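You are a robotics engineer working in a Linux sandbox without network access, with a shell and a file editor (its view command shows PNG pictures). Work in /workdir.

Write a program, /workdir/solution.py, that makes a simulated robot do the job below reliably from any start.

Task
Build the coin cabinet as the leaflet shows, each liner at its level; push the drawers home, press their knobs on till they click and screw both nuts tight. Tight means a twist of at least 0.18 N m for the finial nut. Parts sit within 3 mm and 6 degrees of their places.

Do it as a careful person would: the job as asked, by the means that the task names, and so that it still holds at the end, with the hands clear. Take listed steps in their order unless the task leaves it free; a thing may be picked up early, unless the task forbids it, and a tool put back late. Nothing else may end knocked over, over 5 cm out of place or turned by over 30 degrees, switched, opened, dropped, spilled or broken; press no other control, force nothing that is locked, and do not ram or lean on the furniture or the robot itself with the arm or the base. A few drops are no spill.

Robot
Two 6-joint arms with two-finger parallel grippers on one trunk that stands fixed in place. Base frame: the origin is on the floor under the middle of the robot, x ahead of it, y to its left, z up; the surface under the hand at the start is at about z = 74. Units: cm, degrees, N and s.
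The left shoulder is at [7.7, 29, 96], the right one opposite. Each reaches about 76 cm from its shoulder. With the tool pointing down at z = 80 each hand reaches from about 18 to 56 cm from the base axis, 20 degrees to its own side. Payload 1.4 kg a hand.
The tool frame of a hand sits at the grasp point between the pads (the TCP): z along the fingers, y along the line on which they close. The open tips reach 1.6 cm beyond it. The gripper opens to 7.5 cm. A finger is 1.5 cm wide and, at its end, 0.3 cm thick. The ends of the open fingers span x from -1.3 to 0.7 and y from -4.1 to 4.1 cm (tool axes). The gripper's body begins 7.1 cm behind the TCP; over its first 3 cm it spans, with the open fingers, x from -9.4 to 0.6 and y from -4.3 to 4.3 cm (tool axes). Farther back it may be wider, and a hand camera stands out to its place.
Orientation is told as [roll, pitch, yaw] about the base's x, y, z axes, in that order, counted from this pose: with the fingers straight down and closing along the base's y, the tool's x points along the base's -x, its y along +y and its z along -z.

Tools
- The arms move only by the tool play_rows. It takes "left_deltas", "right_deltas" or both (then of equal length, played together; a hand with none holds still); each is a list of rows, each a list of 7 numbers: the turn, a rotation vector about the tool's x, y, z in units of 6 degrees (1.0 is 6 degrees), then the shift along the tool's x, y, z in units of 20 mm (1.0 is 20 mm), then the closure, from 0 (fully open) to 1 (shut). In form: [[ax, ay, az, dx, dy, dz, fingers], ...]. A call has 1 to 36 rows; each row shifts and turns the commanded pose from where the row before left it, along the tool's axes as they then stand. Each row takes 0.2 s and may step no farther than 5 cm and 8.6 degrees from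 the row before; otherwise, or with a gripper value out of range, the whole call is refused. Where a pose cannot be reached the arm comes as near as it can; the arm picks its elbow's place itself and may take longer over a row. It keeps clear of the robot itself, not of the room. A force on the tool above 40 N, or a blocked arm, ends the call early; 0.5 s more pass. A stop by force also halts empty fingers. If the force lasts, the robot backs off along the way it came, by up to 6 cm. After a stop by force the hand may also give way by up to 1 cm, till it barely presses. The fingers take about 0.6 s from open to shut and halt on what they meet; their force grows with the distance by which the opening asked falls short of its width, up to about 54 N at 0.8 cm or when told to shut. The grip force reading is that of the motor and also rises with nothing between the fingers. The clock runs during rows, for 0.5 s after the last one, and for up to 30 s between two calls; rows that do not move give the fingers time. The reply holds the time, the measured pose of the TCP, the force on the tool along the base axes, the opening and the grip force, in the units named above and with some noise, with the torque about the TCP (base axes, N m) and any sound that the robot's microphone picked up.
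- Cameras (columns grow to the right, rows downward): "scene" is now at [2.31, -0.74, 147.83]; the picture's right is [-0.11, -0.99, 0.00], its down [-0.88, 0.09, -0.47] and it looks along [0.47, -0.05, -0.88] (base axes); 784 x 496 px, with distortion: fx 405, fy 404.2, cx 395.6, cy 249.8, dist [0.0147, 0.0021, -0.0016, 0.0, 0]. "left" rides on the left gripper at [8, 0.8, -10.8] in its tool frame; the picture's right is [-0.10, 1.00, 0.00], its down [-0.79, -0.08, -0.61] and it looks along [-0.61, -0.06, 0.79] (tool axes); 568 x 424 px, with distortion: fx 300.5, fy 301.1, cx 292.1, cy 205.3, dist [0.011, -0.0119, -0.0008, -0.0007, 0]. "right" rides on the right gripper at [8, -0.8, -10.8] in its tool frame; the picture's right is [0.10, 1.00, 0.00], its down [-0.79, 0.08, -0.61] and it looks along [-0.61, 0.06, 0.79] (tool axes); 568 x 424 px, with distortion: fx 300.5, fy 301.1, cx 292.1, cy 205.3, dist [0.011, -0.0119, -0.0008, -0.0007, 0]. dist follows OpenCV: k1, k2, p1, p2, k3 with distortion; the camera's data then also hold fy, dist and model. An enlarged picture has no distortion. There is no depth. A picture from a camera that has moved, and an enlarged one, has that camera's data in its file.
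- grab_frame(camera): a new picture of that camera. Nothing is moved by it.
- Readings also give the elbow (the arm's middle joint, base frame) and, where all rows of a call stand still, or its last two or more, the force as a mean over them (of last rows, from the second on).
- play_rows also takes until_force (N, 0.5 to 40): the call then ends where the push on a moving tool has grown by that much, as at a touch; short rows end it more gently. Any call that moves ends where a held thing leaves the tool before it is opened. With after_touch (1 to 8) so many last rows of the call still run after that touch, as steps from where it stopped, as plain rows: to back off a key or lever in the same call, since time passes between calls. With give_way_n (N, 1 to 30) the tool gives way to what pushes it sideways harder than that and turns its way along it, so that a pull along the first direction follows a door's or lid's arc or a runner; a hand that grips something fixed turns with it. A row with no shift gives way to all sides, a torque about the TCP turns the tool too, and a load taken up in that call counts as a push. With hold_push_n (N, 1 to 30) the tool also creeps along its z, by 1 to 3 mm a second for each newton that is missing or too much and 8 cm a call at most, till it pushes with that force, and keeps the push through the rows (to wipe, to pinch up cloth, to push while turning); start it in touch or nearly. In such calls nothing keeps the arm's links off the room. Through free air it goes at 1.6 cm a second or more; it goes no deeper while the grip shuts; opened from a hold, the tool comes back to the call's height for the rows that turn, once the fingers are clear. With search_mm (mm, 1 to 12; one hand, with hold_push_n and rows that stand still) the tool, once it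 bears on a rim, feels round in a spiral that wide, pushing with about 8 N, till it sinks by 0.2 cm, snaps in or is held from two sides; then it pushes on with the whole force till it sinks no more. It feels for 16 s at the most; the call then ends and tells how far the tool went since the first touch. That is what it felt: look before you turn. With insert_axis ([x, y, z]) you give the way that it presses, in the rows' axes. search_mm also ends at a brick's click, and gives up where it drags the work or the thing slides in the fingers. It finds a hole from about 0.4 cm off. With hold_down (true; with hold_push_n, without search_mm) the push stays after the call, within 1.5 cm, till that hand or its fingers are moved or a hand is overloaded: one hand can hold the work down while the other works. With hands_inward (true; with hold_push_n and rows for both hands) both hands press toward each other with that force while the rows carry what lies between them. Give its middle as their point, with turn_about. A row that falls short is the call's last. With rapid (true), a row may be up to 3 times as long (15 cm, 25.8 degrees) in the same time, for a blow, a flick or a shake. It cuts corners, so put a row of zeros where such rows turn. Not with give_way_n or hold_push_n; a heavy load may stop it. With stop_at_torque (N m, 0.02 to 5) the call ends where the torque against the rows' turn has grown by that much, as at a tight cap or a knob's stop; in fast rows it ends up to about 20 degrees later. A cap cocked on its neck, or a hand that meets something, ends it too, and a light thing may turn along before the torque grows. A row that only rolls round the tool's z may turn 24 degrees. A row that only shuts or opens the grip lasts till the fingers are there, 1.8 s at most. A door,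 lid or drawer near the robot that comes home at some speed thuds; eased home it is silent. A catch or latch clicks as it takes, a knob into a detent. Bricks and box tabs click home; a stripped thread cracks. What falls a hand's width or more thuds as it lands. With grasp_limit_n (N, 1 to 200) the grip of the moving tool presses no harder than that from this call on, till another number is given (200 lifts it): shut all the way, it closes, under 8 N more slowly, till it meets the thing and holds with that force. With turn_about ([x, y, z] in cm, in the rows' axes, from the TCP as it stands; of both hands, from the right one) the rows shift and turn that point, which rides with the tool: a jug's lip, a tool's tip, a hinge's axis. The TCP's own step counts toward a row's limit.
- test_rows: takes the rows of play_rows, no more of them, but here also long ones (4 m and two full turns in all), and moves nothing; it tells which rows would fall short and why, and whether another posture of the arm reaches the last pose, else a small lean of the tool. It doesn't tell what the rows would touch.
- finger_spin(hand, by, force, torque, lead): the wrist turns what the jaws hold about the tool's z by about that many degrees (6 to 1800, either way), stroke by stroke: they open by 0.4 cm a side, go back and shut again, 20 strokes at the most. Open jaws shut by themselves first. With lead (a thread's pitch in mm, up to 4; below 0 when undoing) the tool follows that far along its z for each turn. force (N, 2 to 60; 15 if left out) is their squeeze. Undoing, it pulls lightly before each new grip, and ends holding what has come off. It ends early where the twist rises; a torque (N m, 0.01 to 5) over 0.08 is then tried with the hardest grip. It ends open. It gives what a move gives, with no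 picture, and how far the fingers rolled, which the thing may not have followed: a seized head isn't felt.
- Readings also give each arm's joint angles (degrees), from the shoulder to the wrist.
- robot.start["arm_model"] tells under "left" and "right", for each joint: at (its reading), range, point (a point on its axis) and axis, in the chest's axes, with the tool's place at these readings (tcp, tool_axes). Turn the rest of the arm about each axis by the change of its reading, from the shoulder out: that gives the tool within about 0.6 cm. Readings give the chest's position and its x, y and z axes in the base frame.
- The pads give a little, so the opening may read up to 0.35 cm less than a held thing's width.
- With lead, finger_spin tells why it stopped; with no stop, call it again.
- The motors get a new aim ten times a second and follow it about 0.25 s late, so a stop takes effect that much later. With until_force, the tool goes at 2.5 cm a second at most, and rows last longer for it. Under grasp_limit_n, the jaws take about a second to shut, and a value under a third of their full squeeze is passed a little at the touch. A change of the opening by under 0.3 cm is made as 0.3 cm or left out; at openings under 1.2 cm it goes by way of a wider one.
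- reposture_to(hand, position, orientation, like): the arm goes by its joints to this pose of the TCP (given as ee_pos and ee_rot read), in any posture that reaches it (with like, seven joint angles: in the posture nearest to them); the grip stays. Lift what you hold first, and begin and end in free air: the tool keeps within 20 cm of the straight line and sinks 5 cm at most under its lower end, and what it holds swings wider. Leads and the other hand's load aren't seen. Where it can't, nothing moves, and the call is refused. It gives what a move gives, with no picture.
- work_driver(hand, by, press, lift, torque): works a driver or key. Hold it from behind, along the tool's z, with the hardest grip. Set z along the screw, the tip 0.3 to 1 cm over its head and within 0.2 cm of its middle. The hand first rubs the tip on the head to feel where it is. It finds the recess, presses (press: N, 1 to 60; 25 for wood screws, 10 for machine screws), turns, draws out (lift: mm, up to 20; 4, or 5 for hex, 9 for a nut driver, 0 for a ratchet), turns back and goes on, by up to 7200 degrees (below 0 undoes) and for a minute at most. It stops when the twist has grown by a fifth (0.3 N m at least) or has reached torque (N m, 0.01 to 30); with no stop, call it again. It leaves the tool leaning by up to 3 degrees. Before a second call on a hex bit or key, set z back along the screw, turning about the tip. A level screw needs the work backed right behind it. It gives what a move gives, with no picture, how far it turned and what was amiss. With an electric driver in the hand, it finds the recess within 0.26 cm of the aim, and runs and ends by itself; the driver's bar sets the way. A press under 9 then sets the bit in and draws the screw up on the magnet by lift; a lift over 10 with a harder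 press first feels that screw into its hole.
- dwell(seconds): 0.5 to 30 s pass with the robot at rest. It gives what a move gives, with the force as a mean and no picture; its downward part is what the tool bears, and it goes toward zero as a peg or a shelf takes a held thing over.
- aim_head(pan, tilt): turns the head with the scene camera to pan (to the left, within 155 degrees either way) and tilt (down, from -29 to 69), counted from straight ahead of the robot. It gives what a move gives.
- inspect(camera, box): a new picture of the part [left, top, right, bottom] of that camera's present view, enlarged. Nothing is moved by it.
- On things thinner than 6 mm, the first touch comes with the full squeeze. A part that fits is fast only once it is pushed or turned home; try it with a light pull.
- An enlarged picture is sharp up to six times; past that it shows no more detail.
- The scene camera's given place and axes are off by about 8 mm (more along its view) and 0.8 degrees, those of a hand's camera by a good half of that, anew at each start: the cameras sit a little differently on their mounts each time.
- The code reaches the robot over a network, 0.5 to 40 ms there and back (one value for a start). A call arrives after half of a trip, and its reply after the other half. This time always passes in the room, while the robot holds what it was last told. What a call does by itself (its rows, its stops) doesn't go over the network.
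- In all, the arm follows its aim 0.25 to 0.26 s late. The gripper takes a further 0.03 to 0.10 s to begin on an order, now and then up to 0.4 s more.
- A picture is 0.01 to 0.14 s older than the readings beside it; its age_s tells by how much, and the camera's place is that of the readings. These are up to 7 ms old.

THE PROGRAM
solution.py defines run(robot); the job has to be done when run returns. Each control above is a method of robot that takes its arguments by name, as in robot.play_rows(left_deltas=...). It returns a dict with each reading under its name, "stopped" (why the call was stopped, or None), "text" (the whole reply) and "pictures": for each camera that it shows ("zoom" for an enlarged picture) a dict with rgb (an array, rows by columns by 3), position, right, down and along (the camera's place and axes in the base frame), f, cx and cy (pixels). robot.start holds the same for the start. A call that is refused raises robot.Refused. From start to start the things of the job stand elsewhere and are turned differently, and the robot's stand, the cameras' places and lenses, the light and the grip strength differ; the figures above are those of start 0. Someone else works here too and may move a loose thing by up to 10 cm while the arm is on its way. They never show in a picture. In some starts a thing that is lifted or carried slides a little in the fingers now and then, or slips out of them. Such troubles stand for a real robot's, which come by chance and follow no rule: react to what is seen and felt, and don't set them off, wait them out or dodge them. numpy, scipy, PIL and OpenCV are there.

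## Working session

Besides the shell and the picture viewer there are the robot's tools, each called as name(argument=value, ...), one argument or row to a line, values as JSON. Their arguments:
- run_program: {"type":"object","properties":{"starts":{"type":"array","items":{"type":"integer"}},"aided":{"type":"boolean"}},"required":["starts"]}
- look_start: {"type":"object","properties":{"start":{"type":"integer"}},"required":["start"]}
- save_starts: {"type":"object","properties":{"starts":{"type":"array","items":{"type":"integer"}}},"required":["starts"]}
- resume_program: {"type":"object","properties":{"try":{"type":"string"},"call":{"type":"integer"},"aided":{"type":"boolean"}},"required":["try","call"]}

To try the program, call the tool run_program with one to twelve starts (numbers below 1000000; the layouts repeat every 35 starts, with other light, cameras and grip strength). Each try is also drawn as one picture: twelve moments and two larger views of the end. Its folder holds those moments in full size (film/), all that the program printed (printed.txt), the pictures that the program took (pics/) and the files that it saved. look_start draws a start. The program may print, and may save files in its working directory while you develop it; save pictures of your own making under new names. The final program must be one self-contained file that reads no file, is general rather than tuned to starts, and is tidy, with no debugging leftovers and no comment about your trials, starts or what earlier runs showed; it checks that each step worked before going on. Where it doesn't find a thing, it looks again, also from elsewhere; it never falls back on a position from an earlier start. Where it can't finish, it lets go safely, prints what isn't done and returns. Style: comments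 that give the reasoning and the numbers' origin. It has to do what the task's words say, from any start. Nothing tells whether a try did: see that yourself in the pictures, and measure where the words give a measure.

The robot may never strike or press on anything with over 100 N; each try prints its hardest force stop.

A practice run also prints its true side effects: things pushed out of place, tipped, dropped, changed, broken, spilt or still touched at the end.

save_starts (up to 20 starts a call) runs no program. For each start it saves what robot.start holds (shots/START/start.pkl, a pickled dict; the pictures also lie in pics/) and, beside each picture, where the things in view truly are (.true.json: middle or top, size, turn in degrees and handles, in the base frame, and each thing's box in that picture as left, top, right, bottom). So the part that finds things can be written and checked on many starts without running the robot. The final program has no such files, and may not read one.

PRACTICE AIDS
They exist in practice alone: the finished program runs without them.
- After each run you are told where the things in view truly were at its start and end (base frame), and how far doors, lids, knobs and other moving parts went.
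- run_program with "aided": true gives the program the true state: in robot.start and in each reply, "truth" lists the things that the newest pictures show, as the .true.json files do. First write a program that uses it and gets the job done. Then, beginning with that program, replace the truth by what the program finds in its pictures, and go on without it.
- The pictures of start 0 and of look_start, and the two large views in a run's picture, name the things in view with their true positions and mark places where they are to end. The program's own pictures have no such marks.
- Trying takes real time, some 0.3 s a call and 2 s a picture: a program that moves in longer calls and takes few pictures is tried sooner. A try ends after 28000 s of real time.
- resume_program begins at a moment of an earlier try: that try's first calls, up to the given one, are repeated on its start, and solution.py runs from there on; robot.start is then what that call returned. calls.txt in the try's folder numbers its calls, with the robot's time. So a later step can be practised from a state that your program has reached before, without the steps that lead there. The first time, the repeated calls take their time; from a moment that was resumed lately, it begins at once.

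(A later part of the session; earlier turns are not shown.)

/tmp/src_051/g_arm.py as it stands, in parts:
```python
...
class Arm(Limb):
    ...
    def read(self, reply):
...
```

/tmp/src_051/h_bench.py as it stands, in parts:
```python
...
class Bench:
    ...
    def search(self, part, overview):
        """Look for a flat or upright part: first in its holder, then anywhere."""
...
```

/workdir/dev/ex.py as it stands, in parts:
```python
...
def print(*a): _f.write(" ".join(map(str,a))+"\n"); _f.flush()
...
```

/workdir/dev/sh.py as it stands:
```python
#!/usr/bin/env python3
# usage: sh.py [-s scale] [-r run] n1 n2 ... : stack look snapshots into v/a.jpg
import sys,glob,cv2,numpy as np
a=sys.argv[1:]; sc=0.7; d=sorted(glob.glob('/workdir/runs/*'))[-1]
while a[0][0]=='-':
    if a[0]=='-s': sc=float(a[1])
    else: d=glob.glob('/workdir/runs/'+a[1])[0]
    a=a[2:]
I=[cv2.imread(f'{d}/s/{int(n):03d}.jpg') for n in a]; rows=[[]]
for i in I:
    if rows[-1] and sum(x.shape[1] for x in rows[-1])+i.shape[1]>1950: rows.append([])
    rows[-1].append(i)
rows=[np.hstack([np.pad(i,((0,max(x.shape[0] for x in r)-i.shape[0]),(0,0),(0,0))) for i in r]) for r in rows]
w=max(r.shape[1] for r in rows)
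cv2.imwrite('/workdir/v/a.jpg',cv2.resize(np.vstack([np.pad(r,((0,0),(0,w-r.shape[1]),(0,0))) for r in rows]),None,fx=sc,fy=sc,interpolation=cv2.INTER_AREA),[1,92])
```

```bash
cd /workdir; A=1 W=400 dev/l 051_start46 366 378; A=1 W=200 dev/l 051_start52 540 547;  sed -n 350,362p runs/051_start46/calls.txt | cut -c1-200; python3 dev/sh.py -r 051_start46 -s 0.8 35; cat src/f_plan.py | sed -n 1,120p
```

```text
366 === CHECKPOINT drawer 1 call 347 real 593 t 422.9
367 TAKE drawer 1 left score -5.6 tcp [4. 5.47 2.2 ] z [ 0. 0. -1.] x [-1. 0. 0.] to (array([25.11, 9.14, 74. ]), 0)
368 travel right 2 legs to [ 23.93 -32.74 112.75] [-10. -30. 95. 80. 0. 0.] lag [-0.96 -0.26 -0.02 0.18 0.38 -0.54]
369 travel left 2 legs to [23.89 34.81 79.77] [ 12. 13. 137. 34. -2. 10.] lag [ 0.39 0.45 -1.06 0.18 0.22 0.23]
370  look #34 c352 True [0.98] left [-0.05 -0.11 0.05 -0.34 0.09 -0.05] 
371       drawer 1 [ 0.02 0.03 0.07 0.15 -0.03 0.07] 0.99/421 1.00/495 | 97 88 97 98 96 88
372  look #35 c355 True [0.98] left [ 0.01 -0.01 -0. 0.02 -0.03 0.03] 
373       drawer 1 [-0. 0.02 0.03 -0.04 0.04 -0. ] 0.99/475 1.00/510 | 97 89 96 99 95 92
374  at grip, miss [-0.29 -0.03 0.13 -0.23 0.72 -0.3 ] opening 2.31
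375       REPLY play_rows stopped in row 1 (left hand): the force on the tool passed its limit at 40 N (the readings are from after the stop); the commanded pose is now the measured one {'stopped in row 1 (left hand)': 'the force on the tool passed its limit at 40 N (the readings are from after the stop); the commanded pose is now the measured one'}
376 TROUBLE drawer 1 the left arm stopped in row 1 (left hand): the force on the tool passed its limit at 40 N (the readings are from after the stop); the commanded pose is now the measured one 
377 travel left 1 legs to [ 23.53 34.17 113.11] [ 10. -30. 95. 80. 0. 0.] lag [-0.91 -0.38 -0.45 0.32 0.9 -0.58]
378    spot red liner [22.39 -6.27 74.94] 173 1.0 379 False
540 === CHECKPOINT drawer 2 call 527 real 867 t 643.3
541 TAKE drawer 2 left score -5.7 tcp [4. 5.47 2.2 ] z [ 0. 0. -1.] x [-1. 0. 0.] to (array([24.26, 2.32, 74. ]), -60)
542 travel left 2 legs to [25.9 39.47 79.97] [ 21. 14. 134. 32. -0. 22.] lag [-0.46 0.6 -0.8 0.31 -0.53 0.35]
543  look #52 c531 True [0.98] left [-0.02 -0.04 0.02 -0.18 0.02 -0.09] 
544       drawer 2 [ 0.01 -0.11 0.03 -0.05 -0.29 -0.06] 0.98/450 1.00/531 | 96 89 96 88 100
545  at grip, miss [-0.29 -0.06 0.16 -0.38 1.1 0.01] opening 2.31
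546       REPLY play_rows stopped in row 1 (left hand): the force on the tool passed its limit at 40 N (the readings are from after the stop); the commanded pose is now the measured one {'stopped in r
547 TROUBLE drawer 2 the left arm stopped in row 1 (left hand): the force on the tool passed its limit at 40 N (the readings are from after the stop); the commanded pose is now the measured one 
350 436.2 s play_rows
351 436.2 s grab_frame
352 436.2 s inspect
353 438.1 s play_rows
354 438.2 s grab_frame
355 438.2 s inspect
356 440.7 s play_rows
357 441.4 s play_rows
358 442.1 s play_rows
359 442.9 s play_rows
360 443.6 s play_rows
361 444.4 s play_rows
362 445.3 s play_rows
# ---------------------------------------------------------------------------
# Keeping clear: the arm is a cloud of balls (x, y, z, radius), the room a set of boxes.
# The hand's sizes come from the data sheet and from its outline in the head's camera.
# ---------------------------------------------------------------------------
FULL_OPENING, FINGERTIP = 7.5, 1.6
# A finger is a wedge with a flat inner face. Per z of the tool: x from, x to, thickness.
FINGER = np.array([(-6.5, -9.4, 1.0, 2.7), (-5, -9.2, 0.9, 2.4), (-4, -6.2, 0.85, 2.0), (-3, -4.6, 0.8, 1.5),
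                   (-1.5, -3.2, 0.72, 0.9), (0, -2.1, 0.68, 0.55), (FINGERTIP, -0.8, 0.65, 0.3)])
TRAVEL_MARGIN = 1.3     # cm; the soft arm trails its path by up to a centimetre
JOINT_REACH = np.array([0.75, 0.75, 0.65, 0.4, 0.3, 0.2])    # cm that a degree of each joint moves the hand


def finger_balls():
    balls = []
    for z in 1.45 - np.cumsum(np.r_[0, np.linspace(0.3, 0.8, 14)]):
        lo, hi, thickness = (np.interp(z, FINGER[:, 0], FINGER[:, k]) for k in (1, 2, 3))
        r = thickness / 2
        balls += [(x, r, z, r) for x in spaced(lo + r, hi - r, max(0.5, 1.5 * r))]
        if r > 0.4:
            balls += [(x, thickness - 0.2, z, 0.2) for x in (lo + 0.2, hi - 0.2)]
    return np.array(balls)


def palm_balls():
    rail = [(x, y, -7.5, 1.25) for x in spaced(-8.5, 0.2, 1.5) for y in spaced(-3.6, 3.6, 1.5)]
    motor = [(-4.4, 0, z, 3.1) for z in (-10.5, -12.5, -14.5)] + [(-8.2, y, -9.6, 1.7) for y in both(0.7)]
    camera = [(x, 0, -12.3, 1.9) for x in (0, 2.2, 4.4, 6.6)] + [(9.0, y, -12.1, 2.1) for y in both(0.8)]
    return np.array(rail + motor + camera)


FINGER_BALLS, PALM_BALLS = finger_balls(), palm_balls()
# The links' balls as weights on the skeleton's points, and their radii with a margin.
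LINK_WEIGHTS = np.vstack([np.linspace(a, b, n + 1)[1:] for a, b, n in zip(np.eye(5), np.eye(5)[1:], (6, 7, 2, 1))])
LINK_RADII = np.repeat([5.0, 4.8, 4.2, 4.0], (6, 7, 2, 1))
# The robot's own parts: the plate that carries the arms, the head's mast and the arms' feet. The robot cuts
# a move short where these balls round the hand would meet them; the sizes are those that test_rows tells.
PLATE, MAST = ((-25, 16.5), both(43.6), (79, 86.5)), ((-10, 9), both(9), (60, 155))
TRUNK = Body('trunk', slab(*PLATE))
for spans in (MAST, ((-1, 13), (23, 37), (86, 103)), ((-1, 13), (-37, -23), (86, 103))):
    TRUNK.shape.solid(*spans)
GUARD_BALLS = np.array([(x, k * y, z, r) for k in both(1) for x, y, z, r in (
    (0, 3.6, 1.8, 1.2), (-1.1, 3.4, -2, 2.6), (-0.6, 5.1, -5.5, 2.2), (-7.2, 4.1, -6.6, 3.2), (-4.5, 0, -11.8, 2.8), (8.4, 0, -12, 2.1))])


def hand_balls(opening):
    finger = FINGER_BALLS + (0, opening / 2, 0, 0)
    return np.vstack([finger, finger * (1, -1, 1, 1), PALM_BALLS])


def skin(body, frame):
    """Points on the faces of the body's boxes, as balls in the given frame."""
    points = []
    for lo, hi in zip(body.shape.lo, body.shape.hi):
        grid = np.stack(np.meshgrid(*[spaced(a, b, 1.2) for a, b in zip(lo, hi)]), -1).reshape(-1, 3)
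        points.append(grid[((grid == lo) | (grid == hi)).any(1)])
    points = at(inv(frame) @ body.world, np.vstack(points))
    return np.c_[points, np.zeros(len(points))]


def placed(balls, T):
    """The balls' centres at each of the poses, as (poses, balls, 3)."""
    return balls[:, :3] @ np.swapaxes(T[:, :3, :3], 1, 2) + T[:, None, :3, 3]


def clearance(centres, radii, bodies, cap=TRAVEL_MARGIN):
    """For each set of centres, the least gap between its balls and the bodies, up to cap."""
    points, radius = centres.reshape(-1, 3), np.tile(radii, len(centres))
    low, high = np.ascontiguousarray(points.T) - radius - cap, np.ascontiguousarray(points.T) + radius + cap
    lowest, highest = low.min(1), high.max(1)
    gaps = np.full(len(points), cap)
    for body in bodies:
        T = body.world
        box = at(T, body.shape.corners)
        lo, hi = box.min(0), box.max(0)
        if np.all(lowest < hi) and np.all(highest > lo):
            near = np.flatnonzero(np.all(low < hi[:, None], 0) & np.all(high > lo[:, None], 0))
            if len(near):
                distance = box_distance(at(inv(T), points[near]), body.shape.lo, body.shape.hi).min(1)
                gaps[near] = np.minimum(gaps[near], distance - radius[near])
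    return gaps.reshape(centres.shape[:2]).min(1)


class Limb:
    """An arm's geometry, with what the cameras have shown about the errors of its readings.

    The errors are a twist of the arm's base (cm, radians), a fixed offset of each joint and a
    second offset of each that changes as the arm moves (degrees). Postures are readings.
    """
    DRIFT = np.array([0.08, 0.12, 0.12, 0.35, 0.35, 0.35])

    def __init__(self, side):
        self.side, self.base = side, np.array([6.0, 30.0 * side, 96.0])
        self.errors = np.zeros(18)
        self.doubt = block_diag(spread((1.2, 1.2, 0.6), 0.8), np.diag(np.r_[[0.5] * 3, [2.5] * 3, self.DRIFT] ** 2))
        self.q, self.opening, self.other = np.zeros(6), FULL_OPENING, None
        # After mishaps: how much more room the trunk is given (cm), and the postures in which they came about.
        self.shyness, self.taboos = 0.0, []

    def mounting(self, errors):
        return nudged(pose(self.base), errors[:6]) @ pose(-self.base)

    def forward(self, q, errors=None):
        """The skeleton's points and the tool's pose as they truly are at the readings q."""
        errors = self.errors if errors is None else errors
        joints, T = skeleton(q + errors[6:12] + errors[12:], self.base)
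        return at(self.mounting(errors), joints), self.mounting(errors) @ T

    def backward(self, T):
        return posture(inv(self.mounting(self.errors)) @ T, self.base, self.errors[6:12] + self.errors[12:])

    def balls(self):
        """The whole arm where it is now, without the small balls of the fingers' upper corners."""
        joints, T = self.forward(self.q)
        hand = hand_balls(self.opening)
        hand = hand[hand[:, 3] != 0.2]
        return np.vstack([at(T, hand[:, :3]), LINK_WEIGHTS @ joints]), np.r_[hand[:, 3], LINK_RADII]

    def room(self, q, bodies, opening, cargo=None, wary=True):
        """The clearance at each posture from the bodies and, if wary, from the other arm."""
        joints, T = self.forward(q)
```

View /workdir/v/a.jpg

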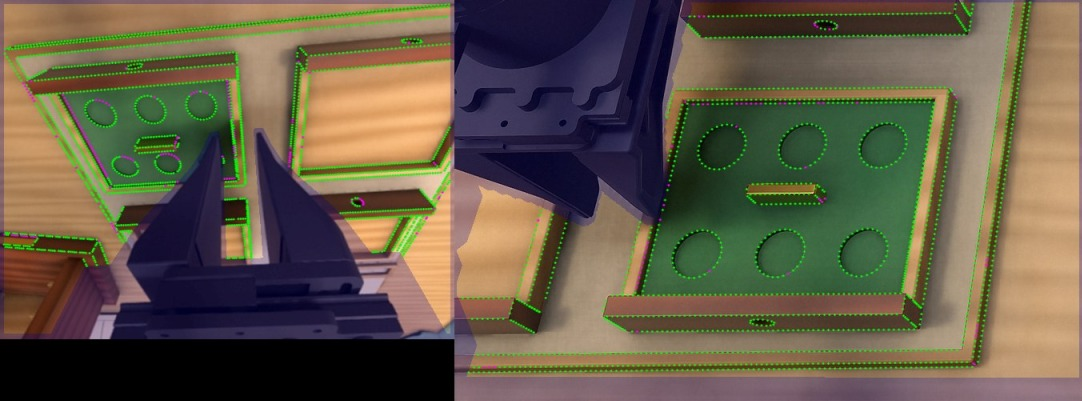

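```bash
cd /workdir; grep -n -i "drawer\|liner" src/b_parts.py | head -30; python3 - <<'E'
import glob,re
for f in sorted(glob.glob('runs/04[357]_*/dbg.txt')+glob.glob('runs/051_*/dbg.txt')):
    L=open(f).read().split('\n')
    for i,l in enumerate(L):
        if l.startswith('TAKE drawer') and ('5.47' in l or '9.33' in l):
            blk=L[i:i+25]
            m=next((b for b in blk if 'at grip' in b),''); t=[b for b in blk if b.startswith('travel')]
            k=blk.index(m) if m else 0
            t=[b for b in blk[:k] if b.startswith('travel')]
            print(f[5:16],re.sub(r'\s+',' ',l[5:l.index(' to ')])[:100],re.search(r'\[.*?\]',t[-1])[0] if t else '',re.sub(r'\s+',' ',m[14:]),blk[k+1][:20])
E
```

```text
115:DRAWER_FRONT, DRAWER_LEVELS = -5.46, (PLINTH_HEIGHT,) + tuple(SIDE_FOOT + z for z in RAIL_TOPS)
116:DRAWER_LENGTH, DRAWER_WALL, LINER_SEAT = 9.57, 1.2, (4.94, 0, 0.36)
152:def drawer_shape():
166:def liner_shape(well):
210:    'drawer': drawer_shape(), 'top': top_shape(), 'board': board_shape(),
211:    **{colour: liner_shape(well) for colour, well in WELL_RADII.items()},
043_start11 drawer 1 left score -5.8 tcp [ 9.33 -0.07 2.24] z [ 0. 0.26 -0.97] x [-0. 0.97 0.26] [32.09 28.44 79.92]  [-0.1 0.22 0.18 0.82 0.39 -0.05] opening 2.28  closed 0.36
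043_start14 drawer 1 left score -5.2 tcp [4. 5.47 2.2 ] z [ 0. 0. -1.] x [-1. 0. 0.] [26.65 29.08 79.75]  [-0.28 -0.02 0.11 -0.15 0.8 -0.04] opening 2.31       REPLY play_row
043_start14 drawer 1 left score -5.2 tcp [ 4. -5.47 2.2 ] z [ 0. 0. -1.] x [-1. 0. 0.] [26.57 17.3  79.72]  [-0.28 0.17 0.08 0.27 0.75 -0.16] opening 2.31  closed 0.44
043_start17 drawer 1 left score -5.4 tcp [4. 5.47 2.2 ] z [ 0. 0. -1.] x [-1. 0. 0.] [25.99 24.71 79.73]  [-0.29 -0.01 0.13 -0.15 0.91 -0.04] opening 2.31  closed 0.45
043_start17 drawer 2 left score -4.6 tcp [ 4. -5.47 2.2 ] z [ 0. 0. -1.] x [-1. 0. 0.] [26.32 28.98 79.81]  [-0.34 0. 0.12 0.18 1. -0.1 ] opening 2.31  closed 0.45
043_start19 drawer 1 left score -5.6 tcp [ 9.33 -0.07 2.24] z [ 0. 0.26 -0.97] x [-0. 0.97 0.26] [31.86 34.61 79.94]  [-0.09 0.46 0.26 1.61 0.32 -0.02] opening 2.28  closed 0.37
043_start20 drawer 1 right score -6.2 tcp [ 9.33 -0.62 2.24] z [ 0. 0.71 -0.71] x [ 0. -0.71 -0.71] [31.59 21.87 79.32]  [ 0.12 0.31 0.2 0.81 -0.22 -0.03] opening 2.28  closed 0.36
045_start24 drawer 1 left score -5.8 tcp [ 9.33 -0.07 2.24] z [ 0. 0.26 -0.97] x [-0. 0.97 0.26] [31.91 34.86 79.97]  [-0.11 0.38 0.23 1.19 0.22 -0.05] opening 2.28  closed 0.36
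045_start27 drawer 1 left score -5.6 tcp [ 4. -5.47 2.2 ] z [ 0. 0. -1.] x [-1. 0. 0.] [26.41 24.88 79.96]  [-0.24 0.09 0.12 0.14 0.53 0.13] opening 2.31  closed 0.45
045_start32 drawer 1 left score -5.6 tcp [ 4. -5.47 2.2 ] z [ 0. 0. -1.] x [-1. 0. 0.] [26.42 20.33 79.98]  [-0.11 0.08 0.21 0.26 0.18 0.28] opening 2.31  closed 0.45
047_start37 drawer 1 left score -1.4 tcp [9.33 0. 2.2 ] z [ 0. 0. -1.] x [ 0. -1. 0.] [27.4  35.14 79.89]  [ 0. 0.04 0.06 -0.18 0.09 0.14] opening 2.28  closed 0.39
047_start67 drawer 1 left score -5.6 tcp [4. 5.47 2.2 ] z [ 0. 0. -1.] x [-1. 0. 0.] [24.46 30.87 79.97]  [-0.45 -0.04 0.18 -0.07 0.85 0. ] opening 2.31  closed 0.46
047_start67 drawer 2 left score -5.2 tcp [4. 5.47 2.2 ] z [ 0. 0. -1.] x [-1. 0. 0.] [24.65 45.89 79.74]  [-0.38 -0.1 0.17 -0.01 0.78 0.11] opening 2.31  closed 0.46
051_start44 drawer 1 left score -6.2 tcp [7. 5.47 2.2 ] z [ 0. 0. -1.] x [-1. 0. 0.] [29.71 30.16 79.84]  [-0.33 -0.01 0.08 -0.37 0.83 -0.18] opening 2.31  closed 0.46
051_start46 drawer 1 left score -5.6 tcp [4. 5.47 2.2 ] z [ 0. 0. -1.] x [-1. 0. 0.] [23.89 34.81 79.77]  [-0.29 -0.03 0.13 -0.23 0.72 -0.3 ] opening 2.31       REPLY play_row
051_start46 drawer 1 left score -5.8 tcp [ 9.33 -0.18 2.35] z [ 0. 0.5 -0.87] x [-0. 0.87 0.5 ] [29.28 27.56 79.93]  [-0.04 0.32 0.3 1.47 0.25 -0.58] opening 2.28  closed 0.36
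051_start49 drawer 1 left score -5.7 tcp [4. 5.47 2.2 ] z [ 0. 0. -1.] x [-1. 0. 0.] [23.95 30.6  79.83]  [-0.37 -0.01 0.11 0.14 0.52 -0.03] opening 2.31  closed 0.44
051_start49 drawer 2 left score -5.2 tcp [4. 5.47 2.2 ] z [ 0. 0. -1.] x [-1. 0. 0.] [24.31 45.62 79.99]  [-0.24 -0.07 0.11 -0.2 0.68 0.1 ] opening 2.31  closed 0.44
051_start52 drawer 1 right score -5.6 tcp [ 9.33 -0.18 2.35] z [ 0. 0.5 -0.87] x [ 0. -0.87 -0.5 ] [32.4  17.09 80.09]  [ 0.03 0.14 0.16 0.27 0.23 -0.09] opening 2.28  closed 0.36
051_start52 drawer 2 left score -5.7 tcp [4. 5.47 2.2 ] z [ 0. 0. -1.] x [-1. 0. 0.] [25.9  39.47 79.97]  [-0.29 -0.06 0.16 -0.38 1.1 0.01] opening 2.31       REPLY play_row
051_start52 drawer 2 left score -5.1 tcp [ 4. -5.47 2.2 ] z [ 0. 0. -1.] x [-1. 0. 0.] [26.37 27.63 79.93]  [-0.28 0.03 0.15 0.3 0.76 0.18] opening 2.31       REPLY play_row
051_start52 drawer 2 left score -5.3 tcp [ 9.33 -0.07 2.24] z [ 0. 0.26 -0.97] x [-0. 0.97 0.26] [31.61 32.95 79.6 ]  [-0.16 0.23 0.15 0.81 0.11 0.11] opening 2.28  closed 0.37
```

```bash
cd /workdir; sed -n 108,182p src/b_parts.py; sed -n 120,199p src/f_plan.py
```

```text
# The kit, measured in the cameras' pictures. Each part's frame lies under its middle, with x
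# toward the cabinet's back and y to the left as it is built in; the plinth's frame is the cabinet's.
TABLE_Z, TRAY_HEIGHT, TOP_REST = 74.0, 0.8, 1.6
PLINTH_HEIGHT, ROD_Y, ROD_TIP = 1.68, 6.5, 15.9
SIDE_FOOT, SIDE_HEIGHT, RAIL_TOPS = 1.38, 12.0, (3.33, 6.14, 8.95)
TOP_FOOT, TOP_THICKNESS = SIDE_FOOT + SIDE_HEIGHT, 1.17
DRAWER_FRONT, DRAWER_LEVELS = -5.46, (PLINTH_HEIGHT,) + tuple(SIDE_FOOT + z for z in RAIL_TOPS)
DRAWER_LENGTH, DRAWER_WALL, LINER_SEAT = 9.57, 1.2, (4.94, 0, 0.36)
KNOB_HOLE, KNOB_LENGTH, PIN_LENGTH = 1.2, 1.8, 0.7
# A nut sits on the rod's tip this far above the top, and its thread takes it down by a millimetre a turn.
NUT_WIDTH, NUT_RUN, NUT_PITCH = 2.6, 0.65, 0.1
WELL_RADII = {'green': 0.95, 'red': 1.01, 'blue': 1.12, 'orange': 1.28}


def plinth_shape():
    s = Shape()
    s.block(both(6.6), both(8.5), (0, PLINTH_HEIGHT))
    s.frame(-6.68, both(2.22), (0.27, 1.45))
    for k in both(1):
        s.frame(both(5.59), (k * 5.76, k * 7.3), PLINTH_HEIGHT)
        s.rod((0, k * ROD_Y, PLINTH_HEIGHT + 0.3), (0, k * ROD_Y, ROD_TIP - 0.4), 0.24)
        s.solid(both(0.16), (k * ROD_Y - 0.16, k * ROD_Y + 0.16), (PLINTH_HEIGHT, ROD_TIP))
    return s


def side_shape(inward):
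    s = Shape()
    s.block(both(5.5), both(0.66), (0, SIDE_HEIGHT))
    s.ring((0, 0, SIDE_HEIGHT), 0.35)
    proud = (inward * 0.66, inward * 1.22)
    for z in RAIL_TOPS:
        s.block((-5.42, 4.12), proud, (z - 0.3, z))
    for strip in ((4.12, 4.5), (5.12, 5.49)):
        s.block(strip, proud, (0.53, SIDE_HEIGHT - 0.53))
    return s


def back_shape():
    s = Shape()
    s.block(both(0.25), both(5.75), (0, 11.5))
    return s


def drawer_shape():
    """Its frame lies under the middle of the front face."""
    s = Shape()
    s.block((0, 0.79), both(5.74), (0, 2.3))
    s.ring((0, 0, KNOB_HOLE), 0.46, 0)
    s.frame((0.79, 9.57), both(5.73), (0, 1.2))
    s.frame((0.79, 9.09), both(5.22), (0.36, 1.2))
    s.solid((0.79, 9.57), both(5.73), (0, 0.36))
    s.solid((9.09, 9.57), both(5.73), (0, 1.2))
    for k in both(1):
        s.solid((0.79, 9.57), (k * 5.22, k * 5.73), (0, 1.2))
    return s


def liner_shape(well):
    s = Shape()
    s.block(both(4.05), both(5.1), (0, 0.55))
    s.block(both(0.21), both(1.35), (0.55, 1.8))
    for x, y in itertools.product(both(2.2), (-3.3, 0, 3.3)):
        s.ring((x, y, 0.55), well)
    return s


def top_shape():
    s = Shape()
    s.block(both(6.1), both(8.0), (0, TOP_THICKNESS))
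    s.block((-2.76, 1.1), both(2.96), (TOP_THICKNESS, 2.4))
    s.frame((4.48, 5.08), both(4.54), TOP_THICKNESS)
    for y in both(ROD_Y):
        s.ring((0, y, TOP_THICKNESS), 0.35)
    return s
        joints, T = self.forward(q)
        hand = hand_balls(opening) if cargo is None else np.vstack([hand_balls(opening), cargo])
        centres, radii = np.hstack([placed(hand, T), LINK_WEIGHTS @ joints]), np.r_[hand[:, 3], LINK_RADII]
        # The wrist is bulkier sideways than its balls, which matters only beside the wall.
        room = np.min([clearance(centres, radii, bodies), clearance(placed(GUARD_BALLS, T), GUARD_BALLS[:, 3] + self.shyness, [TRUNK]),
                       clearance(LINK_WEIGHTS @ joints, LINK_RADII + 2.5, [b for b in bodies if b.name == 'wall'])], 0)
        if wary:
            theirs, sizes = self.other.balls()
            reach = radii + sizes.max() + TRAVEL_MARGIN
            i, j = np.nonzero(np.all((centres > theirs.min(0) - reach[:, None]) & (centres < theirs.max(0) + reach[:, None]), 2))
            if len(i):
                np.minimum.at(room, i, (cdist(centres[i, j], theirs) - sizes).min(1) - radii[j] - 0.7)
        return room

    def unlucky(self, q):
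        """How much each posture is like those in which the present step has failed, 1 for each that it equals."""
        return sum(np.exp(-np.sum(((q - taboo) / (10, 10, 10, 20, 20, 20)) ** 2, -1)) for taboo in self.taboos) + 0 * q[..., 0]

    def route(self, goal, bodies, opening, cargo=None, upright=None):
        """Postures that lead from here to the goal through free air, or None.

        upright is a direction in the tool's frame that has to stay within 25 degrees of straight up.
        """
        ends = np.array([self.q, goal])
        end_places, end_room = self.forward(ends)[1][:, :3, 3], self.room(ends, bodies, opening, cargo)

        def free(q):
            T = self.forward(q)[1]
            # The full margin is asked for only away from the two ends, which may be tight.
            need = np.minimum((end_room + slope * cdist(T[:, :3, 3], end_places)).min(1), margin) - 0.05
            level = upright is None or (T[:, 2, :3] @ upright > math.cos(math.radians(25)))
            return (self.room(q, bodies, opening, cargo) >= need) & level

        def advance(a, b):
            """The farthest posture on the way from a to b that can be come to, and whether it is b."""
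            q = spaced(a * JOINT_REACH, b * JOINT_REACH, 0.8) / JOINT_REACH
            for i in range(1, len(q), 12):
                good = free(q[i:i + 12])
                if not good.all():
                    return q[max(0, i + good.argmin() - 3)], False
            return b, True

        def grow(tree, target):
            """A tree is a list of ways from its root; the one that ends nearest to the target is carried on."""
            way = tree[cdist([target * JOINT_REACH], [w[-1] * JOINT_REACH for w in tree]).argmin()]
            end, arrived = advance(way[-1], target)
            if np.abs(end - way[-1]).max() > 0.1:
                tree += [way + [(way[-1] + end) / 2], way + [(way[-1] + end) / 2, end]]
                way = tree[-1]
            return way, arrived

        def sample(scatter):
            """A posture near the straight way, with the hand drawn back and raised."""
            while True:
                q = ends[0] + np.clip(rng.uniform(-0.3, 1.3), 0, 1) * (ends[1] - ends[0]) + scatter * rng.normal(size=6)
                T = self.forward(q)[1]
                if upright is not None:
                    T[:3, :3] = shortest_turn(T[:3, :3] @ upright, EZ) @ T[:3, :3]
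                inward = unit((self.base - T[:3, 3]) * (1, 1, 0))
                q, slack = self.backward(shifted(T, rng.random(3) ** 2 @ [22 * EZ, -10 * T[:3, 2], 15 * inward]))
                if slack > 2 or rng.random() < 0.02:
                    return np.clip(q, JOINT_LOW + 2, JOINT_HIGH - 2)

        slope, margin = 0.2, TRAVEL_MARGIN
        if advance(*ends)[1]:
            return ends
        # Two trees grow from the ends, by turns toward a random posture and toward each other.
        rng, trees = np.random.default_rng(0), [[[q]] for q in ends]
        for i in range(600):
            if i == 80:
                slope, margin = 0.05, 0.7 * TRAVEL_MARGIN
            mine = grow(trees[i % 2], sample(min(i / 6, 25)))[0]
            theirs, met = grow(trees[1 - i % 2], mine[-1])
            if met:
                rest, way = (mine + theirs[::-1])[::1 - 2 * (i % 2)], [ends[0]]
                while len(rest) > 1:
                    rest = rest[next(k for k in range(len(rest) - 1, 0, -1) if k == 1 or advance(rest[0], rest[k])[1]):]
                    way.append(rest[0])
                return np.array(way)
        return None
```

```bash
cd /workdir; A=1 W=260 dev/l 051_start52 90 135; grep -n "^ carried" runs/051_*/dbg.txt | cut -c1-170; python3 dev/sh.py -r 051_start52 -s 0.7 6 7
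```

```text
90 travel right 1 legs to [ 32.65 -29.92 96.97] [ 5. -1. 107. 67. 4. -48.] lag [ 0.28 -0.07 0. -0.31 0.13 -0.17]
91  look #4 c28 True [0.94] right [-0.19 -0.14 -0.1 -0.32 0.43 -0.09] | 94 92 94 100 98 88
92 errors [ 0.39 -0.88 -0.15 0.14 -0.24 -0.48] [-0.19 -0.06 0.05 0.26 2.48 2.98 -0.01 0.02 0.03 0.16 -0.14 0.06]
93 travel right 1 legs to [ 24.8 -33.62 112.36] [-10. -30. 95. 80. 0. 0.] lag [ 0.72 -0.14 0.07 0.27 -0.5 1. ]
94 === CHECKPOINT plinth call 29 real 143 t 44.1
95 plinth True 6.647767293996317 -3.123915092037521
96 GRIP left -0.033242928198342965 [0. 0. 0.] z [ 0.24 -0.66 -0.71] x [-0.24 0.66 -0.71]
97 travel left 2 legs to [46.1 5.59 89.26] [-24. 25. 103. 18. -31. 38.] lag [-0.2 0.18 0.32 -0.68 -0.09 0.46]
98  look #5 c34 True [0.94] left [ 0.06 0.19 -0.19 0.52 0.31 0.02] 
99       plinth [-0. -0.05 -0.05 -0.11 -0.22 -0.11] 0.96/411 0.96/826 | 90 79 100 95 91 84
100  at grip, miss [ 0.05 0.03 -0.02 -0.17 -0.31 -0.31] opening 2.30
101  closed 0.5
102 GRIP right -0.033273280818655375 [0. 0. 0.] z [ 0.24 0.66 -0.71] x [-0.24 -0.66 -0.71]
103 travel right 1 legs to [ 45.32 -12.12 89.08] [ 17. 20. 109. 20. 32. -47.] lag [ 0.12 0.33 -0.08 -0.3 0.28 -0.38]
104  look #6 c42 True [0.94] right [-0.15 -0.27 -0.23 -0.75 0.37 -0.04] 
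105       plinth [ 0. -0.01 -0.03 0.04 0.05 -0.01] 0.95/369 0.96/778 | 91 100 90 89 82 94 82
106  at grip, miss [-0.02 0.02 0.06 -0.09 -0.25 0.09] opening 2.30
107  closed 0.5
108       REPLY play_rows stopped in row 5 (right hand): the force on the tool passed its limit at 40 N (the readings are from after the stop); the commanded pose is now the measured one {'stopped in row 5 (right hand)': 'the force on the tool passed its limit
109  carried [-0.19 -1.34 2.18 -5.99 0.96 -3.43] [-0.54 -1.16 0.03 -3.23 3.59 -1.54] [0.53, 0.5]
110       REPLY play_rows stopped in row 6 (left hand): the force on the tool passed its limit at 40 N (the readings are from after the stop); the commanded pose is now the measured one {'stopped in row 6 (left hand)': 'the force on the tool passed its limit a
111 TROUBLE plinth the left arm stopped in row 6 (left hand): the force on the tool passed its limit at 40 N (the readings are from after the stop); the commanded pose is now the measured one 
112 travel left 2 legs to [ 24.46 32.52 112.66] [ 10. -30. 95. 80. 0. 0.] lag [ 3.01 -0.32 0.52 -0.48 -2.66 2.39]
113 travel right 2 legs to [ 24.69 -33.26 112.3 ] [-10. -30. 95. 80. 0. 0.] lag [-0.73 0.17 -0.14 0.27 0.44 -0.19]
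114    spot green liner [ 37.34 -19.97 74.83] -180 0.89 614 False
115    spot red liner [ 26.53 -19.99 74.82] 0 0.98 461 False
116    spot blue liner [ 37.36 -32.97 74.8 ] -180 0.97 531 False
117    spot orange liner [ 26.55 -33. 74.82] 0 0.99 597 False
118    spot top [ 49.53 -22.52 75.61] 0 0.97 954 False
119    spot plinth [39.44 -3.18 73.96] -1 0.93 878 False
120    spot left side [48.47 35.32 74.96] -89 0.94 989 False
121    spot right side [48.67 17.29 74.91] 91 0.95 1337 False
122    spot back [53.67 26.25 74.97] 1 0.86 288 False
123    spot drawer 1 [22.61 18.53 74.9 ] 1 0.99 782 False
124    spot drawer 2 [22.43 33.55 74.95] 1 0.99 665 False
125    spot drawer 3 [35.01 18.63 74.89] 1 0.98 703 False
126    spot drawer 4 [34.86 33.7 74.9 ] 1 0.98 717 False
127    spot board [ 53.94 -39.21 74.71] 0 0.99 334 False
128    spot nut 1 [ 62.62 -42.33 73.97] -12 0.98 86 False
129    spot nut 2 [ 47.22 -35.71 74.75] 1 0.98 46 False
130    spot knob 1 [ 30.78 -47.4 74.89] -39 0.8 79 False
131    spot knob 2 [ 24.75 -42.98 75.57] -6 0.9 43 False
132    spot knob 3 [ 42.77 -44.84 75.46] 48 0.88 37 False
133    spot knob 4 [ 29.94 -42.97 75.54] -7 0.86 62 False
134 plinth True 1.5431820769097888 -0.9117496190908412
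135 GRIP left -0.07815016624257537 [0. 0. 0.] z [ 0.33 -0.91 -0.26] x [-0.09 0.24 -0.97]
runs/051_start42/dbg.txt:132: carried [-0.39 -0.13  0.04 -1.31  2.12 -1.  ] [-0.06 -0.07  0.04  0.45  1.53 -0.02] [0.52, 0.52]
runs/051_start42/dbg.txt:351: carried [-0.26 -0.2  -0.01 -1.05  2.45 -0.49] [ 0.04 -0.12  0.1   0.42  2.14 -0.08] [0.52, 0.52]
runs/051_start43/dbg.txt:104: carried [-0.4  -0.26  0.01 -1.4   2.51 -1.35] [ 0.07 -0.21 -0.11 -0.25  1.52 -0.26] [0.53, 0.53]
runs/051_start43/dbg.txt:367: carried [-6.41  1.13  1.91  4.5   3.81  0.55] [-2.8  -0.36  3.63  0.28 -0.2  -0.18] [0.5, 0.0]
runs/051_start43/dbg.txt:385: carried [-0.44 -0.06 -0.08 -1.22  2.54 -0.67] [ 0.04 -0.    0.1   0.71  1.87  0.3 ] [0.53, 0.5]
runs/051_start44/dbg.txt:104: carried [ 0.66 -0.37  0.04 -0.65  0.52 -0.22] [ 0.69 -0.19 -0.02  0.54  0.39  0.1 ] [0.53, 0.49]
runs/051_start44/dbg.txt:122: carried [-0.2   0.31 -0.12  0.39  1.86  0.31] [-0.42 -0.09 -0.05  0.34  2.05  0.63] [0.53, 0.53]
runs/051_start44/dbg.txt:348: carried [-0.53  0.09  0.05 -0.45  3.05 -0.47] [ 0.24  0.01  0.01  0.89  1.58 -0.16] [0.53, 0.53]
runs/051_start45/dbg.txt:129: carried [-0.3   0.61 -0.17  1.23  2.25  0.98] [ 0.17  0.66  1.53  3.76 -0.5   2.14] [0.52, 0.52]
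runs/051_start45/dbg.txt:147: carried [ 0.56 -0.38 -0.06 -1.11  0.46 -0.71] [ 0.43 -0.28  0.25  0.46  0.57  0.48] [0.52, 0.5]
runs/051_start45/dbg.txt:165: carried [-0.11  0.45 -0.16  0.55  1.69  0.65] [-0.47 -0.14  0.06  0.41  2.24  0.74] [0.5, 0.52]
runs/051_start45/dbg.txt:390: carried [-0.58 -0.2   0.09 -1.84  2.97 -1.13] [ 0.21 -0.03 -0.    0.01  1.39 -0.08] [0.5, 0.5]
runs/051_start46/dbg.txt:104: carried [-0.22 -0.12 -0.13 -1.15  2.07 -0.17] [-0.02 -0.08 -0.11  0.2   2.11  0.55] [0.55, 0.55]
runs/051_start46/dbg.txt:320: carried [-0.38 -0.33  0.05 -1.77  2.35 -0.08] [-0.01 -0.2   0.   -0.42  2.25  0.07] [0.52, 0.52]
runs/051_start47/dbg.txt:111: carried [ 0.81  0.3  -0.2   0.56 -0.15  0.69] [0.67 0.25 0.05 1.16 0.15 0.41] [0.53, 0.53]
runs/051_start47/dbg.txt:129: carried [-0.43  0.02 -0.09 -0.24  2.3  -0.52] [-0.19 -0.35 -0.16 -0.5   1.78 -0.18] [0.53, 0.53]
runs/051_start47/dbg.txt:353: carried [-0.6  -0.11  0.01 -0.91  3.06 -1.01] [ 0.07 -0.06  0.11  0.62  1.77 -0.05] [0.53, 0.53]
runs/051_start48/dbg.txt:105: carried [ 0.1   0.03 -0.14 -0.68  1.67 -0.06] [-0.38 -0.16 -0.03  0.14  2.39  0.98] [0.51, 0.53]
runs/051_start48/dbg.txt:123: carried [ 0.07  0.77 -0.11  1.43  1.64  0.9 ] [-0.   -0.65 -0.17 -1.29  1.33 -0.24] [0.53, 0.51]
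runs/051_start48/dbg.txt:141: carried [-0.24  0.03 -0.05 -0.76  1.52 -0.08] [-0.21 -0.42 -0.11 -0.65  1.89 -0.44] [0.53, 0.53]
runs/051_start48/dbg.txt:361: carried [-0.67 -0.08 -0.01 -1.64  2.76 -0.8 ] [ 0.01 -0.2  -0.14  0.2   1.57 -0.48] [0.53, 0.53]
runs/051_start49/dbg.txt:111: carried [-0.13  0.04 -0.05 -0.71  1.89 -0.  ] [-0.43  0.05 -0.1   0.66  1.9   1.12] [0.53, 0.53]
runs/051_start49/dbg.txt:332: carried [-0.62 -0.14 -0.03 -1.06  3.   -0.74] [ 0.17 -0.14  0.09 -0.11  1.8  -0.76] [0.5, 0.53]
runs/051_start50/dbg.txt:104: carried [ 0.71  0.21  0.08 -0.37  0.11 -0.09] [ 0.59  0.38 -0.06  0.65  0.33  0.02] [0.47, 0.55]
runs/051_start50/dbg.txt:122: carried [-0.43  0.05 -0.02 -0.27  2.07 -1.05] [-0.06 -0.3  -0.08 -0.48  1.37 -0.83] [0.55, 0.51]
runs/051_start50/dbg.txt:338: carried [-0.1  -0.13  0.11 -1.12  2.46 -0.97] [ 0.06 -0.14 -0.05  0.87  2.47 -0.56] [0.51, 0.51]
runs/051_start51/dbg.txt:134: carried [ 0.24  0.06  0.06 -0.54  1.04  0.63] [-0.01  0.25 -0.    1.29  1.5   1.55] [0.54, 0.51]
runs/051_start51/dbg.txt:383: carried [-0.2   0.14  0.27 -1.22  2.14  0.19] [0.31 0.45 0.26 1.51 1.83 0.77] [0.51, 0.51]
runs/051_start52/dbg.txt:109: carried [-0.19 -1.34  2.18 -5.99  0.96 -3.43] [-0.54 -1.16  0.03 -3.23  3.59 -1.54] [0.53, 0.5]
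runs/051_start52/dbg.txt:147: carried [ 0.39 -0.18  0.06 -1.51 -0.36 -1.33] [ 0.68 -0.08 -0.13  0.57  0.49 -0.54] [0.52, 0.53]
runs/051_start52/dbg.txt:362: carried [-0.5  -0.34 -0.05 -1.13  2.56 -1.59] [ 0.14 -0.37  0.    0.44  1.94 -1.03] [0.52, 0.52]
runs/051_start53/dbg.txt:133: carried [ 0.08  0.08 -0.12  0.04  1.11  0.92] [-0.12  1.04  1.67  4.52  0.06  3.34] [0.49, 0.46]
runs/051_start53/dbg.txt:387: carried [-0.17 -0.14  3.37 -0.07  0.57 -0.41] [-1.38 -1.71  1.08 -6.07  4.24 -1.11] [0.0, 0.53]
runs/051_start53/dbg.txt:405: carried [-0.37 -0.17  0.05 -1.83  2.33 -0.27] [-0.   -0.17  0.07  0.07  1.66  0.22] [0.53, 0.53]
```

View /workdir/v/a.jpg

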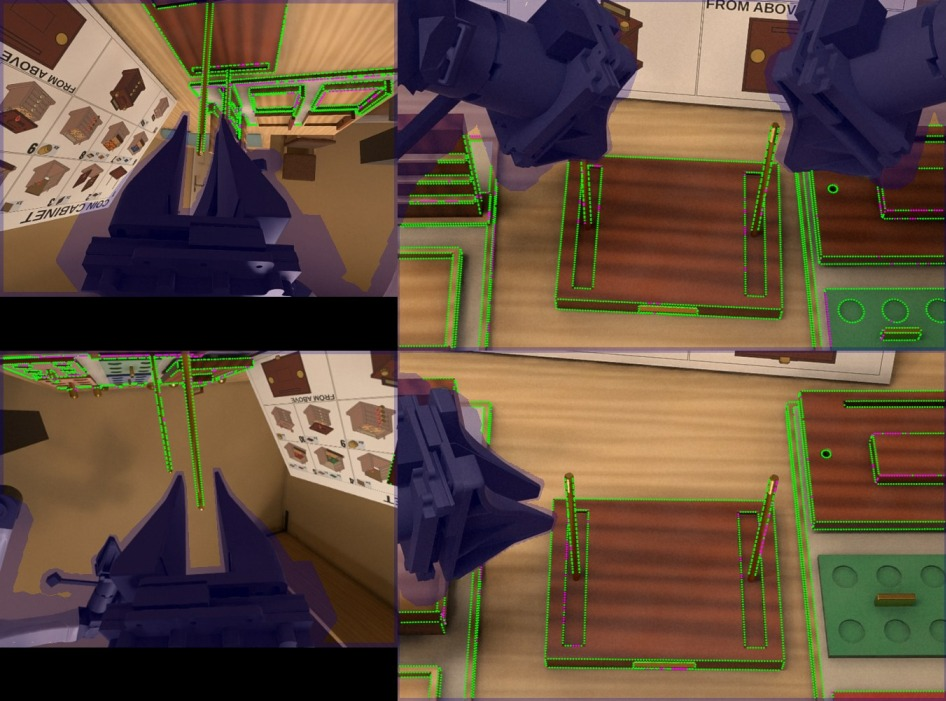

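```bash
cd /workdir; W=190 dev/l 051_start51 822 905 | grep -v "spot \|brass"; echo ......; W=190 dev/l 051_start51 1425 1560 | grep -v "  spot [^k]"; echo .....;  W=190 dev/l 051_start51 1870 1925| grep -v "spot "
```

```text
823   fed in: off 0.15
824  look #83 c839 True [0.9] left [-0.12 0.01 -0.09 0.05 0.18 0.27] 
827  placed orange liner True off 0.30 [-0.1 -0.05 0.18 0.76 -0.36 -0.16]
828 === CHECKPOINT drawer 4 call 839 real 1522 t 1083.5
829 TAKE drawer 4 left score -0.3 tcp [0.4 0. 2.75] z [ 0. 0. -1.] x [ 0. -1. 0.] to (array([37.19, 15.58, 84.84]), -9)
831  look #84 c843 True [0.89, 0.93] left [ 0.01 0.01 0. 0.05 -0.01 0.01] 
833  at grip, miss [-0.03 -0.02 -0.09 -0.03 -0.17 -0.02] opening 2.59
835 TROUBLE drawer 4 the fingers missed the drawer 4 
847 TAKE drawer 4 left score -0.5 tcp [0.4 0.07 2.79] z [ 0. -0.26 -0.97] x [ 0. -0.97 0.26] to (array([37.25, 15.8 , 84.83]), -9)
849  look #85 c871 True [0.91, 0.9, 0.91] left [-0.04 0.05 -0.13 0.13 0.09 -0.03] 
851  at grip, miss [ 0. -0.06 -0.03 -0.38 -0.16 0.19] opening 2.59
853 TROUBLE drawer 4 the fingers missed the drawer 4 
865 TAKE drawer 4 left score -0.6 tcp [ 0.4 -0.07 2.79] z [ 0. 0.26 -0.97] x [-0. 0.97 0.26] to (array([37.27, 15.77, 84.83]), -9)
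867  look #86 c900 True [0.9] left [ 0.04 -0.14 0.07 -0.64 -0.35 0.34] 
869  at grip, miss [-0.05 0.02 -0.05 0.15 0.06 0.02] opening 2.59
871 TROUBLE drawer 4 the fingers missed the drawer 4 
......
1435  look #123 c1275 True [0.78, 0.78, 0.82] left [-0.06 -0.08 -0.01 0.13 0.28 -0.24] right [ 0.01 0.04 0.01 0.15 -0.13 0.06] 
1439   pin: depth 0.06 astray 0.07 drawer out -0.10
1440       REPLY play_rows None {'heard': 'snap'}
1441   press 2 [ 0.06 -0.01 -0.1 ] [-5.1 1.2 3.5] snap
1442  look #124 c1285 True [0.81, 0.79, 0.82] left [ 0.02 0.01 0. -0.08 -0.23 0.22] right [-0.02 -0.02 -0.03 0.02 0.07 0.07] 
1446  placed knob 3 True off 0.15 [-0.06 -0.12 -0.04 -0.11 -0.77 0.04]
1447 push home 0.07432050966372117
1448 === CHECKPOINT knob 4 call 1285 real 2928 t 1674.6
1449 cabinet 0.9957514355817604 1.8106669991100302
1450 choose {3: -inf}
1451 TROUBLE knob 4 no hand reaches there 
1460 cabinet 1.027576662357697 2.3784836605398194
1461 choose {3: -inf}
1462 TROUBLE knob 4 no hand reaches there 
1469 cabinet 1.0192084396734358 2.341100483630326
1470 choose {3: -inf}
1471 TROUBLE knob 4 no hand reaches there 
1478 cabinet 1.0211704840018048 2.3549601606883988
1479 choose {3: -inf}
1480 TROUBLE knob 4 no hand reaches there 
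1487 cabinet 1.0094230669131088 2.345443408098663
1488 choose {3: (-12.973848091049762)}
1489 TAKE knob 1 right score -13.0 tcp [1.21 0. 0. ] z [-0.57 0. 0.82] x [-0.82 0. -0.57] to (array([ 40.44, -18.5 , 75.7 ]), -90)
1491  look #125 c1361 False [0.58, 0.67, 0.55] right [-0.02 -0. -0.05 -0.01 0.1 -0.24] 
1493  look #126 c1361 True [0.92] right [-0.05 0.06 0.03 0.21 0.14 -0.11] | 93 35 80
1532 TROUBLE knob 4 the knob 1 is not where or as it was 
1540 cabinet 1.0862412098810694 2.4822595171270048
1541 choose {3: (-6.871896862628301)}
1542 TAKE knob 1 right score -6.9 tcp [1.6 0. 0.82] z [-0.87 0. 0.5 ] x [-0.5 0. -0.87] to (array([ 40.44, -18.5 , 75.7 ]), -90)
1544  look #127 c1384 True [0.8, 0.86, 0.83] right [-0.04 0.02 0.02 0.1 -0.06 0.26] 
1546  at grip, miss [-0.04 0.06 -0.1 -0.1 0.11 -0.12] opening 3.60
1548 PUT knob 1 right [ 40.44 -18.5 75.7 ] 0
1550  look #128 c1396 True [0.83, 0.77, 0.87] right [ 0.06 -0.03 0.22 -0.04 -0.05 -0.23] 
1552   line up: miss 1.06 [ 0.03 0.15 1. 1.28 -0.22 -0.42]
1553  look #129 c1400 True [0.88, 0.88, 0.88] right [ 0.05 -0.04 0.02 -0.09 -0.11 -0.1 ] 
1555   line up: miss 0.24 [ 0.22 0.06 -0.02 0.63 -0.07 0.11]
.....
1872  look #155 c1706 True [0.81, 0.85, 0.83] left [ 0.08 -0.01 0.04 0.08 -0.33 0.16] right [ 0.03 0.02 -0.01 -0.02 0.01 -0.1 ] 
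1876   fed in: off 0.30
1877  look #156 c1714 True [0.85, 0.84, 0.87] left [-0.03 0.01 -0.04 0.13 0.05 -0.04] right [ 0.04 0.02 -0.04 -0.03 -0.14 -0.03] 
1881  placed nut 2 True off 0.29 [ 0.28 0.02 -0.06 0.39 -0.77 0.57]
1882 === CHECKPOINT screw 2 call 1714 real 3615 t 2268.6
1883 SCREW left 234
1886  look #157 c1720 True [0.78, 0.51, 0.77] left [-0.01 -0.09 0.08 -0.21 0.02 -0.02] 
1888 TROUBLE screw 2 the left arm cannot reach there 
1892 SCREW left 234
1894  look #158 c1743 True [0.9, 0.8, 0.9] left [ 0.08 -0.06 -0.1 0.06 -0.07 0.34] 
1896 TROUBLE screw 2 the left arm cannot reach there 
1900 SCREW left 234
1902  look #159 c1766 True [0.84, 0.56, 0.86] left [ 0.04 -0.03 -0.11 0.49 -0.06 0.28] 
1904  at grip, miss [ 0. 0.07 0.02 -0.09 0. 0.03] opening 4.40
1906   stroke 234 False [-0.11 0.07 0.05] [-0.09 0.05 0.04] 2.48 z 0.51
1908   stroke 233 False [-0.04 0.1 0.06] [-0.12 0.04 -0.02] 2.52 z 0.44
1910   stroke 233 False [0.03 0.18 0.07] [-0.12 0.02 0.03] 2.55 z 0.38
1912   stroke 233 False [-0.03 0.14 0.07] [-0.1 0.02 0.1 ] 2.55 z 0.31
1914   stroke 233 False [-0.04 0.1 0.06] [-0.1 0.05 0.08] 2.52 z 0.25
1916   stroke 233 False [-0.13 0.13 0.05] [-0.11 0.01 0.1 ] 2.48 z 0.19
1918   stroke 233 False [-0.05 0.1 0.04] [-0.1 0.03 0.06] 2.52 z 0.12
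1920   stroke 233 False [-0.02 0.1 0.06] [-0.08 0.04 0.06] 2.55 z 0.06
1922   stroke 233 False [-0.05 0.24 0.06] [-0.12 0.05 0.06] 2.52 z 0.00
1924       REPLY play_rows stopped in row 11 (left hand): the torque grew by the amount asked; the commanded pose is now the measured one {'stopped in row 11 (left hand)': 'the torque grew b
1925   stroke 77 True [-0.03 -0.01 -0.1 ] [0. 0. 0.09] 2.48 z 0.00
```

```bash
cd /workdir; A=1 W=190 dev/l 051_start51 832 890 | grep -v "spot \|brass" | grep -i "closed\|take\|grip"; A=1 W=190 dev/l 051_start51 1451 1545 | grep -i "knob" | cut -c1-150 | awk 'NR<12 || NR>40'; grep -h "^ closed" runs/051_*/dbg.txt | awk '{print $2}' | sort -n | awk '$1>0.2&&$1<1.0' | uniq -c | tr '\n' ';'; python3 dev/sh.py -r 051_start51 -s 0.7 84 125 127
```

```text
833  at grip, miss [-0.03 -0.02 -0.09 -0.03 -0.17 -0.02] opening 2.59
834  closed 1.5
847 TAKE drawer 4 left score -0.5 tcp [0.4 0.07 2.79] z [ 0. -0.26 -0.97] x [ 0. -0.97 0.26] to (array([37.25, 15.8 , 84.83]), -9)
851  at grip, miss [ 0. -0.06 -0.03 -0.38 -0.16 0.19] opening 2.59
852  closed 1.29
865 TAKE drawer 4 left score -0.6 tcp [ 0.4 -0.07 2.79] z [ 0. 0.26 -0.97] x [-0. 0.97 0.26] to (array([37.27, 15.77, 84.83]), -9)
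869  at grip, miss [-0.05 0.02 -0.05 0.15 0.06 0.02] opening 2.59
870  closed 1.29
1451 TROUBLE knob 4 no hand reaches there 
1459    spot knob 1 [ 44.92 -30.45 75.78] -179 0.67 26 False
1462 TROUBLE knob 4 no hand reaches there 
1468    spot knob 1 [ 44.87 -30.43 75.83] -179 0.72 28 False
1471 TROUBLE knob 4 no hand reaches there 
1477    spot knob 1 [ 44.83 -30.39 75.82] -179 0.67 26 False
1480 TROUBLE knob 4 no hand reaches there 
1486    spot knob 1 [ 44.8 -30.35 75.87] -179 0.74 29 False
1489 TAKE knob 1 right score -13.0 tcp [1.21 0. 0. ] z [-0.57 0. 0.82] x [-0.82 0. -0.57] to (array([ 40.44, -18.5 , 75.7 ]), -90)
1492       knob 1 [-0.05 0.02 0.1 0.28 0.32 -0.84] 0.64/30 0.68/81 0.59/32 | 74 87 100
1494    spot knob 1 [ 44.75 -29.71 76.19] -51 0.72 179 False
1524    spot knob 1 [ 44.04 -30.05 75.77] -24 0.59 167 False
1525    spot knob 1 [ 43.78 -30.34 75.61] 10 0.57 147 False
1526    spot knob 1 [ 44.19 -30.46 75.28] 38 0.71 169 False
1527    spot knob 1 [ 44.4 -30.44 75.2 ] 56 0.73 152 False
1528    spot knob 1 [ 44.74 -30.74 75.69] 89 0.65 179 False
1529    spot knob 1 [ 45.03 -30.57 74.93] 105 0.72 111 False
1530    spot knob 1 [ 45.06 -30.31 75.18] 139 0.78 133 False
1531    spot knob 1 [ 44.59 -30.16 76.02] 177 0.64 143 False
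1532 TROUBLE knob 4 the knob 1 is not where or as it was 
1539    spot knob 1 [ 44.37 -30.74 75.36] 60 0.96 46 False
1542 TAKE knob 1 right score -6.9 tcp [1.6 0. 0.82] z [-0.87 0. 0.5 ] x [-0.5 0. -0.87] to (array([ 40.44, -18.5 , 75.7 ]), -90)
1545       knob 1 [-0.05 0.03 0.13 0.18 -0.11 1.33] 0.90/44 0.74/113 0.94/67 | 85 85 91 98 97 97
      1 0.35;     12 0.36;     10 0.37;     13 0.38;      9 0.39;     31 0.4;      6 0.41;      5 0.42;      2 0.44;      1 0.46;      6 0.49;     23 0.5;     24 0.51;      9 0.52;     18 0.53;      1 0.59;      2 0.62;      2 0.63;      2 0.64;      2 0.65;      1 0.66;      5 0.67;      7 0.68;      7 0.69;     14 0.7;      5 0.71;      3 0.72;      6 0.74;      4 0.75;     11 0.76;      3 0.77;      1 0.78;      1 0.82;      1 0.88;
```

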